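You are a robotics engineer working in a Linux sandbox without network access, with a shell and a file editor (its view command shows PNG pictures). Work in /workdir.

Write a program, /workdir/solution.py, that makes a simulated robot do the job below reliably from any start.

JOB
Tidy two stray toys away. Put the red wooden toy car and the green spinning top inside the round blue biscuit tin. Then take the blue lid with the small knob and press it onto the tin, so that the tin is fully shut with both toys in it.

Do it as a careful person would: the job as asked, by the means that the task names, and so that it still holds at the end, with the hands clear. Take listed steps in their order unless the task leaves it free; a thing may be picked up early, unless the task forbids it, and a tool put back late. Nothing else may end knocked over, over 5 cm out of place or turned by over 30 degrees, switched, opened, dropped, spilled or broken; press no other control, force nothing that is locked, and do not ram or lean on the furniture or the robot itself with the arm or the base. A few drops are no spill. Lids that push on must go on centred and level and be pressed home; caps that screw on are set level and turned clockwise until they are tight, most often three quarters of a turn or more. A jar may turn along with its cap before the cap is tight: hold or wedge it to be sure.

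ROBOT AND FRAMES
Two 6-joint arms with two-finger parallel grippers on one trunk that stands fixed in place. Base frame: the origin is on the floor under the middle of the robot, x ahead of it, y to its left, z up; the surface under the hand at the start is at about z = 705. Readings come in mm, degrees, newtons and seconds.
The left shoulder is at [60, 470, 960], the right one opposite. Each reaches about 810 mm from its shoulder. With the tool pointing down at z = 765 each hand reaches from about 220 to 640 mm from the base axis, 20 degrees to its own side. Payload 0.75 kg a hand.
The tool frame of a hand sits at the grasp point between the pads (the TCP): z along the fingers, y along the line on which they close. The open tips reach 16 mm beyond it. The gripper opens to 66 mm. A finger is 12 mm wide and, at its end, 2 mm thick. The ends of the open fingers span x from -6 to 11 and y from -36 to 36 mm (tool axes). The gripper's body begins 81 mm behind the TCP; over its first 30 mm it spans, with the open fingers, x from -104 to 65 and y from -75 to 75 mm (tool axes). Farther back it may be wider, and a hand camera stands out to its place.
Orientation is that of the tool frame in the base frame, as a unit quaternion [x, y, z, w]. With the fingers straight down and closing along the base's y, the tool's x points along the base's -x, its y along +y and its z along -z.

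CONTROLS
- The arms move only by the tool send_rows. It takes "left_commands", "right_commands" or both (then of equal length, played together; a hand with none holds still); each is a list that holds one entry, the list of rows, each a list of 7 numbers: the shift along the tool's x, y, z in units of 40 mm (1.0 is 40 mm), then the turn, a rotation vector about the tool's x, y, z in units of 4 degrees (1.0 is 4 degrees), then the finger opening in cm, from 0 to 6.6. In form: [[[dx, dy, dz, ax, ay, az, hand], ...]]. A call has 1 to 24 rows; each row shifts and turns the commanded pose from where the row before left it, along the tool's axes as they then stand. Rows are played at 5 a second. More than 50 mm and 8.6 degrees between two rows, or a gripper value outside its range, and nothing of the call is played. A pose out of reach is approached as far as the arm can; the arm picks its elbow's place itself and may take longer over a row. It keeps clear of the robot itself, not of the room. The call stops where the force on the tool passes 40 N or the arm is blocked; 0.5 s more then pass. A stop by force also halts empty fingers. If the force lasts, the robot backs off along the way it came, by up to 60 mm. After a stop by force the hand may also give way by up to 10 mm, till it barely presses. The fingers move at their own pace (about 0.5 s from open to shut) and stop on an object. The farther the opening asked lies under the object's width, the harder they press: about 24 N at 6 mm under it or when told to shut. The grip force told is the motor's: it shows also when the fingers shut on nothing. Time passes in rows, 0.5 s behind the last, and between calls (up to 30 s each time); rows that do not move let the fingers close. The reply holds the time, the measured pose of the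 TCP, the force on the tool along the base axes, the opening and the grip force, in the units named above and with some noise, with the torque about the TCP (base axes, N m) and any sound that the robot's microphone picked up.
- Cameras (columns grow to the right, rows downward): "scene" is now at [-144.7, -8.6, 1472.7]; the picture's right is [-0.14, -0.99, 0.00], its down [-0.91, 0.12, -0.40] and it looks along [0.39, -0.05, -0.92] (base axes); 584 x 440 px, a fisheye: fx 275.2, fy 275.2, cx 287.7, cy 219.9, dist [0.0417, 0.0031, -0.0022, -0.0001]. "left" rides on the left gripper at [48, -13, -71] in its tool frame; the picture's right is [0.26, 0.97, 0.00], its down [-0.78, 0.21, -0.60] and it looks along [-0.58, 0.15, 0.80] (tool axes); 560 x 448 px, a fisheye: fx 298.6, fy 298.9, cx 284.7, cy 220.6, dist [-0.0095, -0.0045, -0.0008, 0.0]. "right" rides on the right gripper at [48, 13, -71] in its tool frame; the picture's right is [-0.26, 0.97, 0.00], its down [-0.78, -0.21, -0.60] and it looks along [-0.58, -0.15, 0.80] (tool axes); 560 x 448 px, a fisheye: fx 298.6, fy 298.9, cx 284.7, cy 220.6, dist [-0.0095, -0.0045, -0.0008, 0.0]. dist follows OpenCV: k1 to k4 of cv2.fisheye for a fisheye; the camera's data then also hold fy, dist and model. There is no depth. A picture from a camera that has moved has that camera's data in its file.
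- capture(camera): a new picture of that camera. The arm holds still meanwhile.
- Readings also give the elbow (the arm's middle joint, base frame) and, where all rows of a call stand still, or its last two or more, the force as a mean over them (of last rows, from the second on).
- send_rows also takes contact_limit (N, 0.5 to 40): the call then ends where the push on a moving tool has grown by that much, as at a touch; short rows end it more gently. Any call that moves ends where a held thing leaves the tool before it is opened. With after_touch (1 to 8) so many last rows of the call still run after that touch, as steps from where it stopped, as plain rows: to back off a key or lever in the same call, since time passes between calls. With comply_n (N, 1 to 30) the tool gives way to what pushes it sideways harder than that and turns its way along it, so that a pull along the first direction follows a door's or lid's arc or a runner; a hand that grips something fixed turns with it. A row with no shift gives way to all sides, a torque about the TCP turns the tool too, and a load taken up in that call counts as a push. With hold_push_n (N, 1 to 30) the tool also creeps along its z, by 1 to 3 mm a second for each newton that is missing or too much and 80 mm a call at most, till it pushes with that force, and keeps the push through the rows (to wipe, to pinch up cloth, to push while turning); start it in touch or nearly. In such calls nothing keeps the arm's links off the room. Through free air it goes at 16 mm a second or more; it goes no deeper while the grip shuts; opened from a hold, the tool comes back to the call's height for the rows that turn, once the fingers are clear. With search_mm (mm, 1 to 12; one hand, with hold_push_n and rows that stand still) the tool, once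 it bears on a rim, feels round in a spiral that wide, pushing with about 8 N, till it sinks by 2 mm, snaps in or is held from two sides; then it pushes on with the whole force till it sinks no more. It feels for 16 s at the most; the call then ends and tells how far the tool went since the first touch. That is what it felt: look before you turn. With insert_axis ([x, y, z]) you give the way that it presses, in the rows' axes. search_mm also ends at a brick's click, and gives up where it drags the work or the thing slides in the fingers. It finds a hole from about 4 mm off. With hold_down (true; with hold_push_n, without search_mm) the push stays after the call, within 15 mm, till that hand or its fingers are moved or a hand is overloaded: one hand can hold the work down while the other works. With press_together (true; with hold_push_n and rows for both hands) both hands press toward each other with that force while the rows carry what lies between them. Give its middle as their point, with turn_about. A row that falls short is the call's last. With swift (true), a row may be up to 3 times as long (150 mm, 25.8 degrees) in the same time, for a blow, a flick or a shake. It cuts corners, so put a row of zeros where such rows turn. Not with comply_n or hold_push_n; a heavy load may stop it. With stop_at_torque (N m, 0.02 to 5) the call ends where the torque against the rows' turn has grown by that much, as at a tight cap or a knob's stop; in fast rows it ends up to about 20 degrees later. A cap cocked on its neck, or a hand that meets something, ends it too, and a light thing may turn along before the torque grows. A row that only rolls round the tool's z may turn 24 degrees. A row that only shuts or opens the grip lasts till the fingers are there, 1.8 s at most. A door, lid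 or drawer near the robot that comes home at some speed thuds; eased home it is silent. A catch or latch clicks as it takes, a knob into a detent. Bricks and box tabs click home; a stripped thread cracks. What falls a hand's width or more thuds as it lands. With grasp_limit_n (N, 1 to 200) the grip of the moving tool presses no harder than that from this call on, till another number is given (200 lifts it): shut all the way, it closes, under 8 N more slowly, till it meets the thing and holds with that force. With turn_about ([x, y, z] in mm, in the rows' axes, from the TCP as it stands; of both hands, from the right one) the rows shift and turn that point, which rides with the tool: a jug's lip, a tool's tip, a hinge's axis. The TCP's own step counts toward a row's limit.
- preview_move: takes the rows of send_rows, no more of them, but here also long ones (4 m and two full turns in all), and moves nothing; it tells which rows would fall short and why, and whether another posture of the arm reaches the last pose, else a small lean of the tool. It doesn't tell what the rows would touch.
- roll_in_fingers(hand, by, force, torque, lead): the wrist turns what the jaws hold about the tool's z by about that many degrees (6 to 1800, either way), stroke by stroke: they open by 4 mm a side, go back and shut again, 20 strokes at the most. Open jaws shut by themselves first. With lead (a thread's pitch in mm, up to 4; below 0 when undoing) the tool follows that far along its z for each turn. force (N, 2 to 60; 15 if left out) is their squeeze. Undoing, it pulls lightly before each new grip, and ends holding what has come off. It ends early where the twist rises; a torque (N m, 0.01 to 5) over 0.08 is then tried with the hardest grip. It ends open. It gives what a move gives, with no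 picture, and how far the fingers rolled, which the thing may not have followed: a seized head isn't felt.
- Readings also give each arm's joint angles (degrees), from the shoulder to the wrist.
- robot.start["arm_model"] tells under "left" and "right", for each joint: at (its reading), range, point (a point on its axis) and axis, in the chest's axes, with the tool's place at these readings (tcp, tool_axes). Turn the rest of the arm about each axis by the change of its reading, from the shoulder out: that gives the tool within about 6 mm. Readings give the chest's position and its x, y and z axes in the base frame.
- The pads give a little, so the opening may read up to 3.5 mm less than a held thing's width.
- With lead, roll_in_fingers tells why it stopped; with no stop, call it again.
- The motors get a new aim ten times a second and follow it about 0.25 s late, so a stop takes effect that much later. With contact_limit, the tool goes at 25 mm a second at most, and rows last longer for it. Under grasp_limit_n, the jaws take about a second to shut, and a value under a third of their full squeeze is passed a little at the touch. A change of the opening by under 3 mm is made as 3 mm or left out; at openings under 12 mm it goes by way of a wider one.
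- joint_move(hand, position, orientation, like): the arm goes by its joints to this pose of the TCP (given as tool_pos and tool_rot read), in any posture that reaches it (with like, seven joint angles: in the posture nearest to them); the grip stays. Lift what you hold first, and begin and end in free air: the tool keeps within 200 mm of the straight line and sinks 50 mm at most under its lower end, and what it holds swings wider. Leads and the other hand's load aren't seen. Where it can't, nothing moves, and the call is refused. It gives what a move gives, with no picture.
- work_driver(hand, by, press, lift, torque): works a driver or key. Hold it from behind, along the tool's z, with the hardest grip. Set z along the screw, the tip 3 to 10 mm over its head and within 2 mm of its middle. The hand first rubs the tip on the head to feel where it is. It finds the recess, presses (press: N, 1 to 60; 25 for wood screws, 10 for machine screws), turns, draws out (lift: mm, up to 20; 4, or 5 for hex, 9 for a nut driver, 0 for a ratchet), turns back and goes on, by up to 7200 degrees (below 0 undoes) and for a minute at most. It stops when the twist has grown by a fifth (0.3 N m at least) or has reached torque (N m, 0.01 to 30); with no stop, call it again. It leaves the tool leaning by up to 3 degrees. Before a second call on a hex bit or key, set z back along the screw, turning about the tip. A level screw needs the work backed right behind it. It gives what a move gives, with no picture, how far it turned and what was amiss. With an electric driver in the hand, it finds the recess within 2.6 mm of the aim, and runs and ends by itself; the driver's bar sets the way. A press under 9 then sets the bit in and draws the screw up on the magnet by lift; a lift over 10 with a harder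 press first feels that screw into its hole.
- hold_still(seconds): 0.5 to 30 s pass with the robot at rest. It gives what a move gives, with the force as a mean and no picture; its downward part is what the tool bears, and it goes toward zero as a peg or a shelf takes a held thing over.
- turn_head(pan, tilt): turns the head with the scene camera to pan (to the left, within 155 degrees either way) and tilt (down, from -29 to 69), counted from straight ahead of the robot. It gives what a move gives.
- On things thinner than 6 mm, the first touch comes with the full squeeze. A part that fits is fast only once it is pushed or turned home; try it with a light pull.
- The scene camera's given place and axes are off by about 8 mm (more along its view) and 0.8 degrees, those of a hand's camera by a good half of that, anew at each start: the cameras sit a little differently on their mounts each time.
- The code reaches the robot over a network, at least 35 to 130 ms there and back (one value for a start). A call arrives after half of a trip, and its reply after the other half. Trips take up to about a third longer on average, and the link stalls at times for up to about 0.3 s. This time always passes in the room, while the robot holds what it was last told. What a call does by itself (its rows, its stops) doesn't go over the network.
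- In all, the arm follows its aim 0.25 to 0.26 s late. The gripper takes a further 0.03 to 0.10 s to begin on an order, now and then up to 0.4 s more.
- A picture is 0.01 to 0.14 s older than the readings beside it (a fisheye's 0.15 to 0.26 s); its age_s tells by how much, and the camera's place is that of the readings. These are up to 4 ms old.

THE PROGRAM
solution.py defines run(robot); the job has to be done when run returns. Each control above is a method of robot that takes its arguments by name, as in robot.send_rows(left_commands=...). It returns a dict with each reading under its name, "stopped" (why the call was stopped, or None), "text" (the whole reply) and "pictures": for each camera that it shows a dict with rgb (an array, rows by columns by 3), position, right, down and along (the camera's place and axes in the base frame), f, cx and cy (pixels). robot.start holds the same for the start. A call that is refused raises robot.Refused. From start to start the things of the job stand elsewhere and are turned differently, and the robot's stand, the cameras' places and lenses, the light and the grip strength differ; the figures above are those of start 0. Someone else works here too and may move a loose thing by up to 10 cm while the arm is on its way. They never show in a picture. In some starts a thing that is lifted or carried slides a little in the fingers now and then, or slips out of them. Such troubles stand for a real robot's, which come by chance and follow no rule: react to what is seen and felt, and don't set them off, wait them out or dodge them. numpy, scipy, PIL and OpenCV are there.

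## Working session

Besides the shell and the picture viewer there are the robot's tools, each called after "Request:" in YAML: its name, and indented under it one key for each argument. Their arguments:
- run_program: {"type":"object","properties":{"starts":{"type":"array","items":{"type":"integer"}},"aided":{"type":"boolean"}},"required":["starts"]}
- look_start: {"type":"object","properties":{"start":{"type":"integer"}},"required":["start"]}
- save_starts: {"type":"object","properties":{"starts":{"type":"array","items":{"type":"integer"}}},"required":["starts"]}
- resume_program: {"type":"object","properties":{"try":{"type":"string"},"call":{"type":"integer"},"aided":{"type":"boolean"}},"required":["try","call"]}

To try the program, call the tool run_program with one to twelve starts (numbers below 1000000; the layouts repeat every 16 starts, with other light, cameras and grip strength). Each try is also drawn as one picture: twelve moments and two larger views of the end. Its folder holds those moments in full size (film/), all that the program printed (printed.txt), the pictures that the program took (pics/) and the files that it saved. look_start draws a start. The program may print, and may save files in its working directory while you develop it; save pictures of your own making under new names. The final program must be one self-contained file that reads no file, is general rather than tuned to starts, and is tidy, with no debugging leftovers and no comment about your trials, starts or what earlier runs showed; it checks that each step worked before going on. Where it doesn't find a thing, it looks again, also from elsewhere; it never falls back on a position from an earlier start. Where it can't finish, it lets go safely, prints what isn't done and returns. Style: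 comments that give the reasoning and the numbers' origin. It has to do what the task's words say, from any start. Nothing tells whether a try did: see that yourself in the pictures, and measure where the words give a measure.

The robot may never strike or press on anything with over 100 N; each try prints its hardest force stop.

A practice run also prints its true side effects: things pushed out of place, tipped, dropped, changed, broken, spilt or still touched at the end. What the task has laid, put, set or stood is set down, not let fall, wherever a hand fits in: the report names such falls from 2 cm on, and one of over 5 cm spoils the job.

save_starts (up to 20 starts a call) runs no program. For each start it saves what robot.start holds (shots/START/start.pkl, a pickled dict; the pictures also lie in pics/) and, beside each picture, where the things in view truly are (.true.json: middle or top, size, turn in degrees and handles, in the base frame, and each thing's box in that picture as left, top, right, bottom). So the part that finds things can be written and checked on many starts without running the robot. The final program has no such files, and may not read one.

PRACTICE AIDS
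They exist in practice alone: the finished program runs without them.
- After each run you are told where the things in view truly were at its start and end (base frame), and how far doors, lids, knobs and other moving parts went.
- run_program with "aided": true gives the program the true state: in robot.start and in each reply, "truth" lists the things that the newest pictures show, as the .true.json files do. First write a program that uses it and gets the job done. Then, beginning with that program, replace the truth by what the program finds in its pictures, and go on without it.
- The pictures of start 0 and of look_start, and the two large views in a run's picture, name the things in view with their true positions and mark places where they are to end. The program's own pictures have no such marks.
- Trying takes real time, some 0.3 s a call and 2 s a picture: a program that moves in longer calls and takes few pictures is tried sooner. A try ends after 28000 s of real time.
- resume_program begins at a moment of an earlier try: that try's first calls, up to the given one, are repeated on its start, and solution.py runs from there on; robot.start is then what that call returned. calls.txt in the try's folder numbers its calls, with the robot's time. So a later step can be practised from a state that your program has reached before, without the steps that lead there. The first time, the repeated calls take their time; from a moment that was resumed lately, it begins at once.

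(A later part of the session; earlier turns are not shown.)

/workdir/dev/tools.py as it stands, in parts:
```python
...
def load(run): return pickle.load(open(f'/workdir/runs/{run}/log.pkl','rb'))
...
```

```bash
cd /workdir && cat > dev/verify.py <<'E'
# usage: verify.py RUN [starts]  -> /tmp/v.png : per try, last look into the open tin, last side view, last own view, last film frame
import sys,glob,json,os,numpy as np
from PIL import Image, ImageDraw
run=sys.argv[1]; dirs=sorted(glob.glob(f'/workdir/runs/{run}_start*'))
if len(sys.argv)>2: dirs=[d for d in dirs if d.split('start')[1] in sys.argv[2:]]
W,H=400,320
im=Image.new('RGB',(W*4,H*len(dirs)))
for r,d in enumerate(dirs):
    P=sorted(p for p in glob.glob(d+'/pics/*.png') if 'scene' not in p)
    best=None
    def aim(p):
        j=json.load(open(p[:-4]+'.json')); return np.array(j['position'])
    # the look into the tin is the picture before the one of the lid: last high view that shows green and red
    cand=[]
    for p in P:
        a=np.asarray(Image.open(p).convert('RGB'),float)[20:200,150:410]
        red=((a[...,0]>1.8*a[...,1])&(a[...,0]>40)).sum(); green=((a[...,1]>1.25*a[...,0])&(a[...,1]>1.1*a[...,2])&(a[...,1]>25)).sum()
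        if red>1500 and green>300 and aim(p)[2]>940: cand.append(p)
    side=P[-1].split('_')[-1]; other=[p for p in P if not p.endswith(side)][-1]
    for c,p in enumerate([cand[-1] if cand else P[0],other,P[-1],sorted(glob.glob(d+'/film/*.png'))[-1]]):
        a=Image.open(p).convert('RGB')
        if c==3: a=a.crop((200,90,500,330))
        a=a.resize((W,H),Image.LANCZOS); g=110/np.asarray(a).mean()*.8; a=a.point(lambda v:min(255,int(v*max(1,g))))
        ImageDraw.Draw(a).text((4,4),os.path.basename(d)+' '+os.path.basename(p),fill=(255,255,0)); im.paste(a,(W*c,H*r))
im.save('/tmp/v.png')
E
python3 dev/verify.py 026 1000 1001 1002 1003 1004 1005 && cp /tmp/v.png /tmp/v1.png && python3 dev/verify.py 026 1006 1007 1008 1009 1010 1011; ls runs/026_start1000; tail -5 runs/026_start1000/calls.txt
```

```text
calls.txt
film
film.png
pics
printed.txt
solution.py
187 286.8 s capture
188 289.8 s send_rows
189 290.6 s joint_move
190 294.4 s send_rows
191 295.1 s joint_move
```

View /tmp/v1.png

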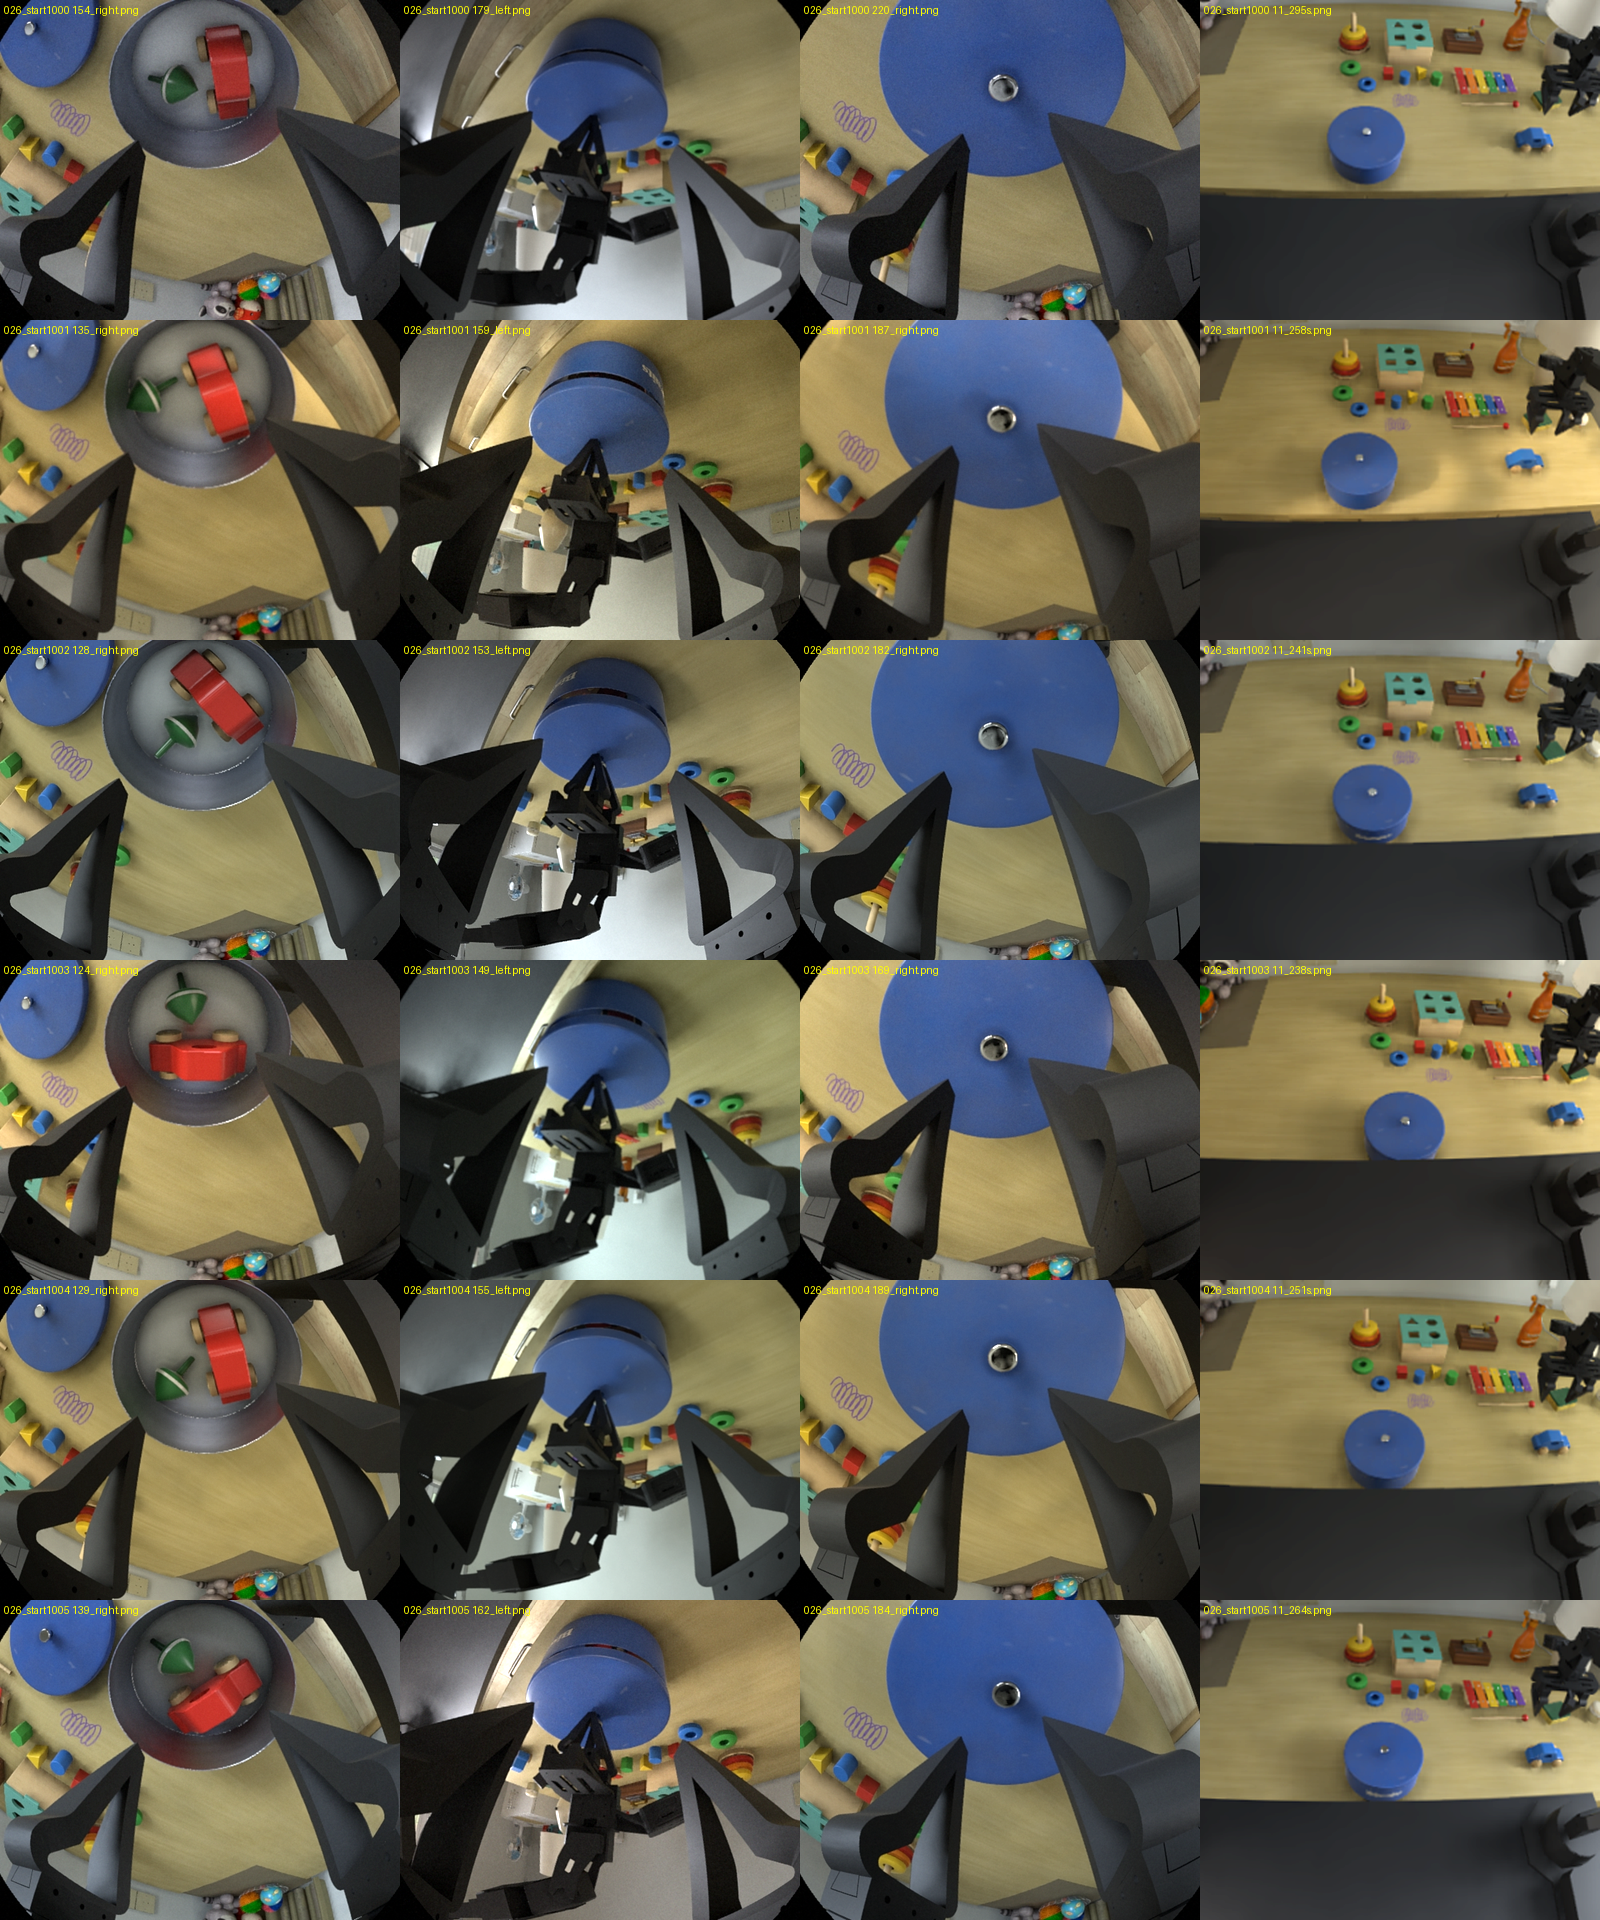

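View /tmp/v.png

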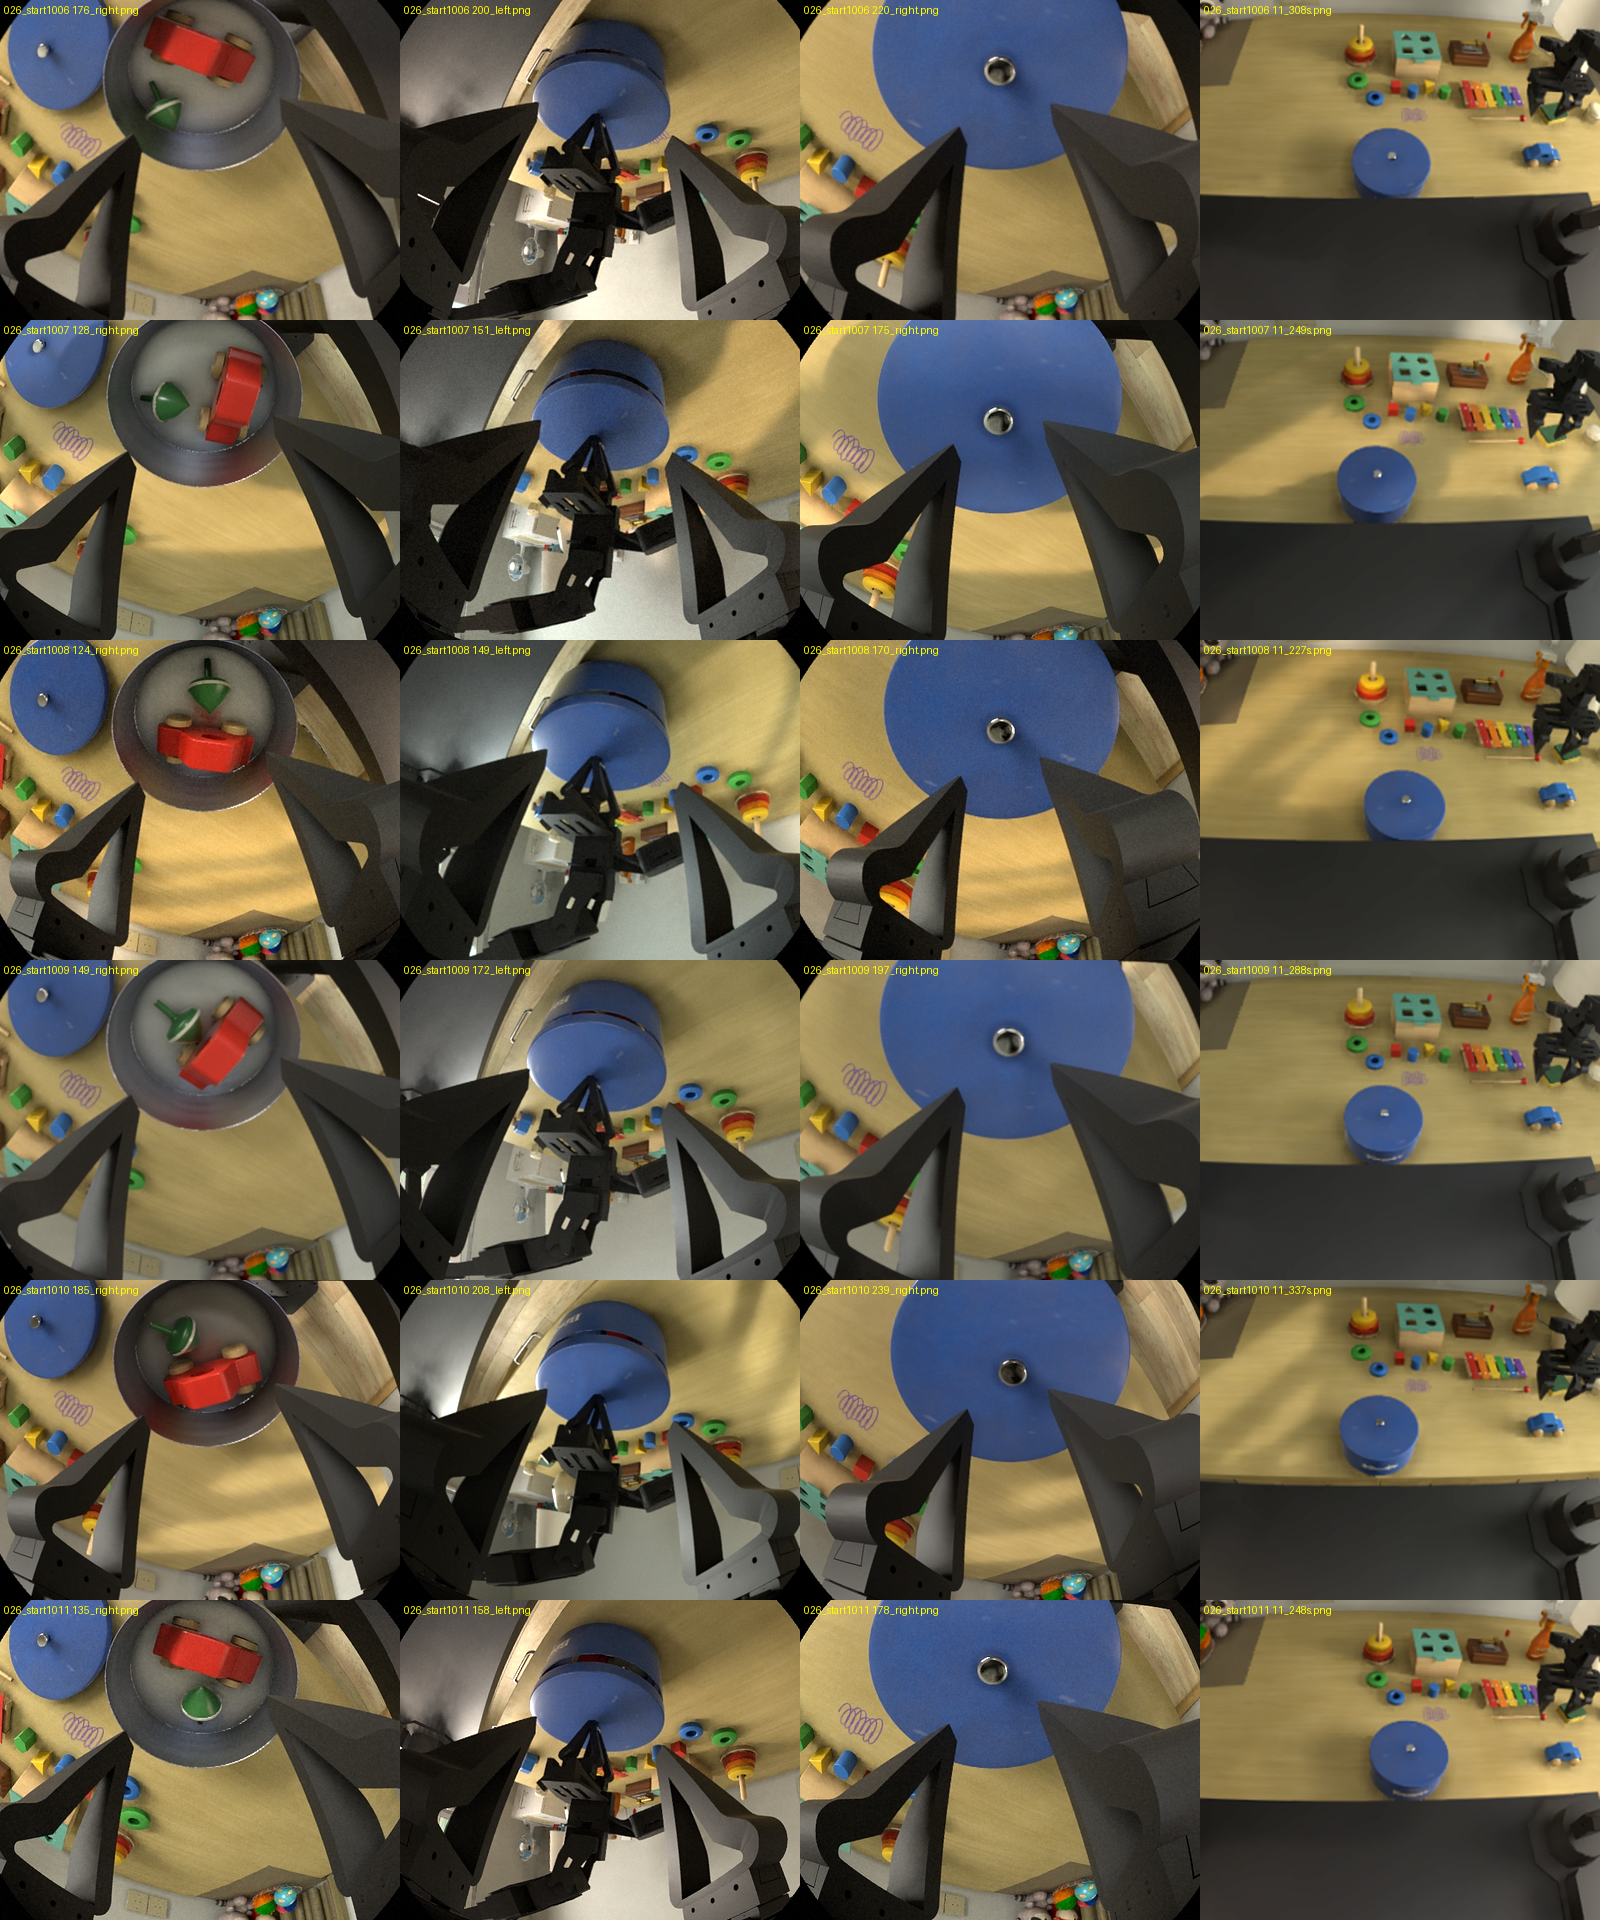

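```bash
cd /workdir && python3 - <<'E'
from PIL import Image
im=Image.new('RGB',(1500,1500))
for k,s in enumerate((1000,1001,1002)):
    a=Image.open(f'runs/026_start{s}/film.png').crop((130,730,630,897)).resize((1500,500),Image.LANCZOS); im.paste(a,(0,500*k))
im.save('/tmp/s.png')
E
for s in 1000 1001; do ls runs/026_start$s/pics | grep png | tr '\n' ' '; echo; done; sed -n 140,191p runs/026_start1000/calls.txt | tr '\n' ';'
```

```text
000_left.png 000_right.png 000_scene.png 007_scene.png 010_right.png 012_right.png 015_right.png 017_right.png 020_right.png 022_right.png 028_left.png 030_left.png 033_left.png 035_left.png 038_left.png 043_right.png 048_left.png 052_left.png 062_left.png 069_right.png 070_left.png 072_right.png 073_left.png 087_right.png 091_scene.png 093_right.png 096_right.png 101_left.png 105_left.png 118_left.png 125_right.png 126_left.png 137_right.png 138_left.png 140_right.png 141_left.png 154_right.png 156_right.png 159_right.png 170_right.png 175_right.png 176_left.png 178_right.png 179_left.png 189_right.png 194_right.png 200_right.png 220_right.png 
000_left.png 000_right.png 000_scene.png 007_scene.png 010_right.png 012_right.png 015_right.png 017_right.png 020_right.png 022_right.png 028_left.png 030_left.png 033_left.png 035_left.png 038_left.png 043_right.png 048_left.png 052_left.png 062_left.png 067_right.png 068_left.png 070_right.png 071_left.png 085_right.png 089_scene.png 091_right.png 096_left.png 101_left.png 111_left.png 117_right.png 118_left.png 120_right.png 121_left.png 135_right.png 138_right.png 141_right.png 150_right.png 155_right.png 156_left.png 158_right.png 159_left.png 164_right.png 170_right.png 175_right.png 187_right.png 
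140 234.2 s send_rows;141 234.3 s capture;142 237.5 s send_rows;143 240.5 s send_rows;144 241.8 s send_rows;145 241.9 s capture;146 242.0 s capture;147 243.4 s send_rows;148 243.5 s capture;149 243.6 s capture;150 244.9 s send_rows;151 246.2 s send_rows;152 247.4 s send_rows;153 248.4 s send_rows;154 249.3 s send_rows;155 250.5 s send_rows;156 251.7 s send_rows;157 254.4 s send_rows;158 254.5 s capture;159 255.9 s send_rows;160 258.0 s send_rows;161 259.2 s send_rows;162 261.6 s send_rows;163 261.6 s capture;164 263.1 s send_rows;165 265.0 s send_rows;166 266.2 s send_rows;167 267.9 s send_rows;168 268.0 s capture;169 269.6 s send_rows;170 270.6 s send_rows;171 271.6 s send_rows;172 272.5 s send_rows;173 273.5 s send_rows;174 274.4 s send_rows;175 275.4 s send_rows;176 276.4 s send_rows;177 277.3 s send_rows;178 278.3 s send_rows;179 279.2 s send_rows;180 280.2 s send_rows;181 281.2 s send_rows;182 282.1 s send_rows;183 283.1 s send_rows;184 284.0 s send_rows;185 285.4 s send_rows;186 286.8 s send_rows;187 286.8 s capture;188 289.8 s send_rows;189 290.6 s joint_move;190 294.4 s send_rows;191 295.1 s joint_move;
```

View /tmp/s.png

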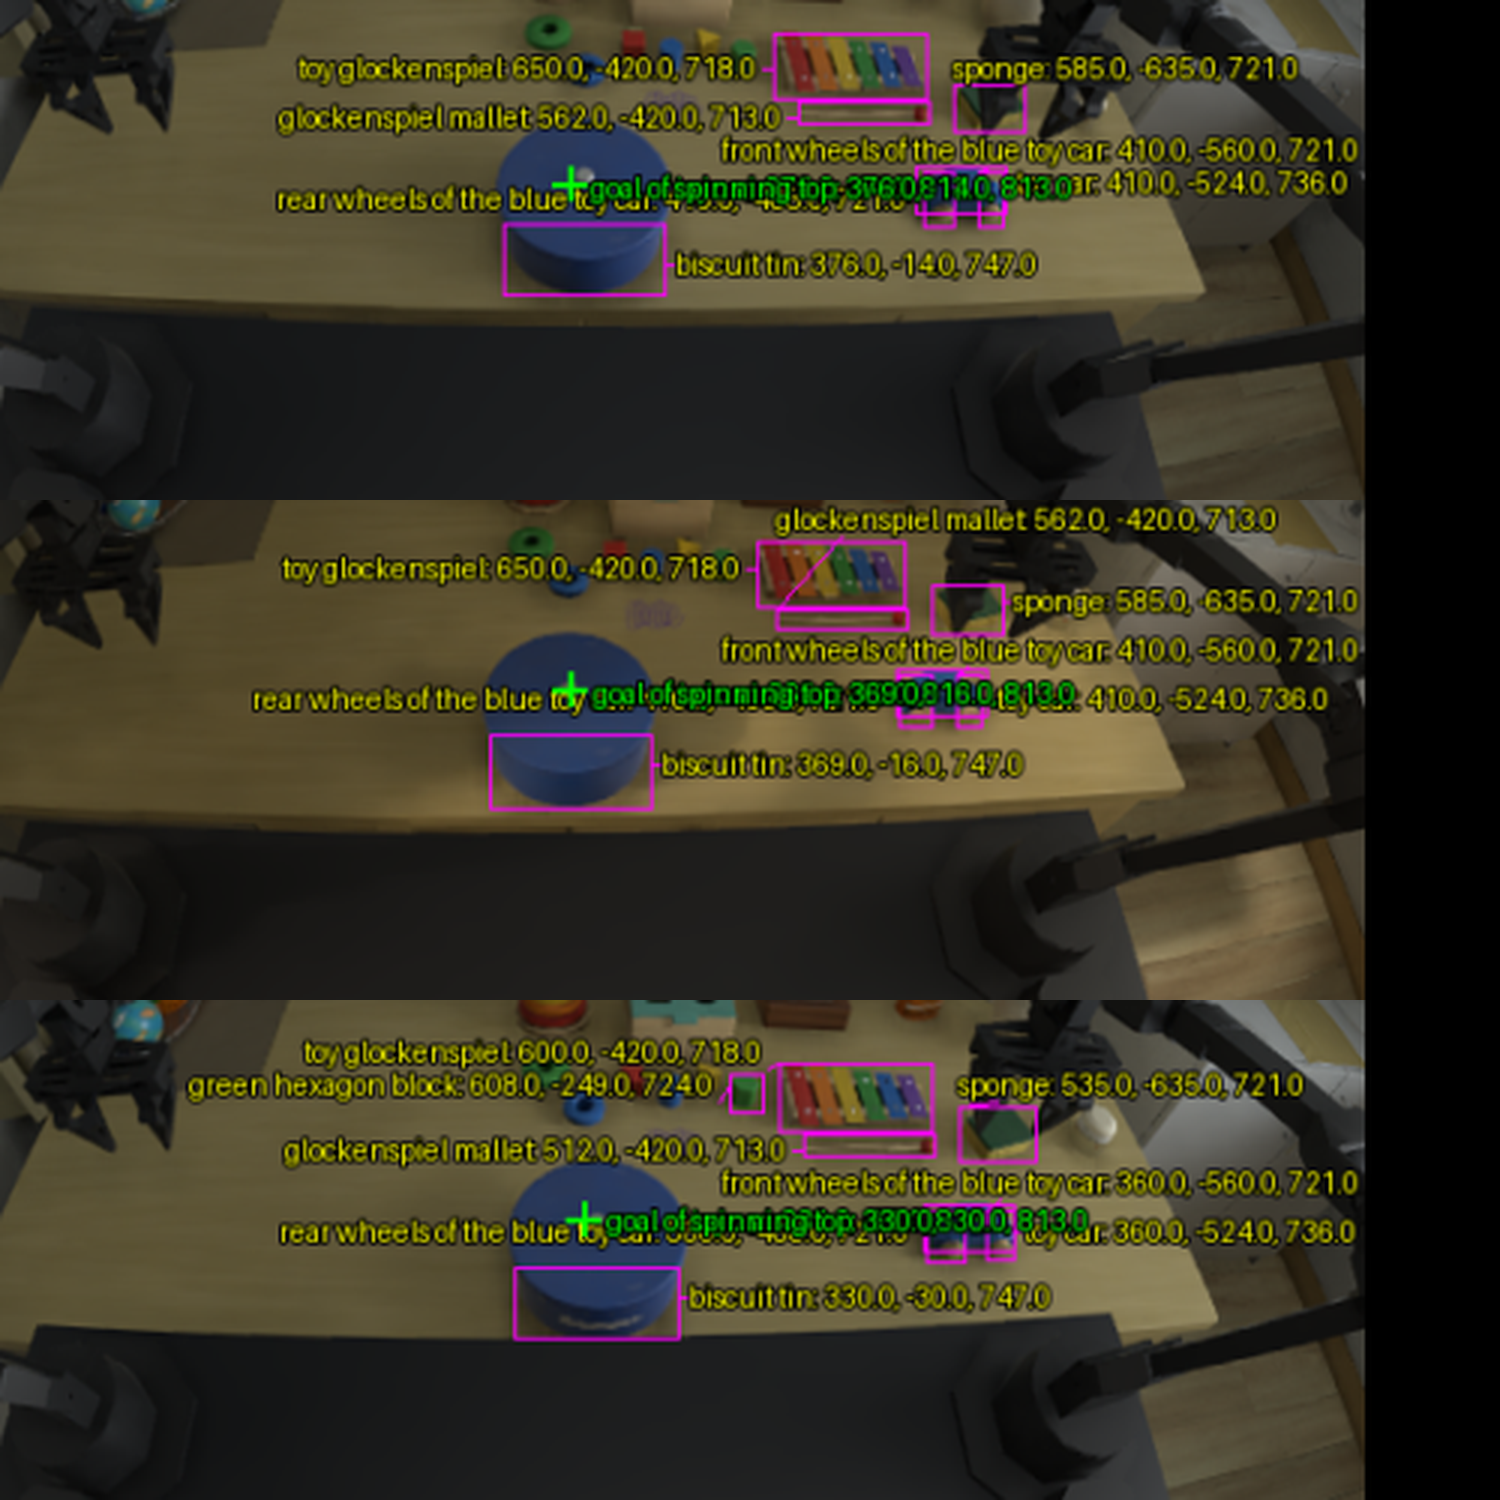

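```bash
cd /workdir
cmp solution.py dev/final_candidate_1.py
```

```text
(no output)
```

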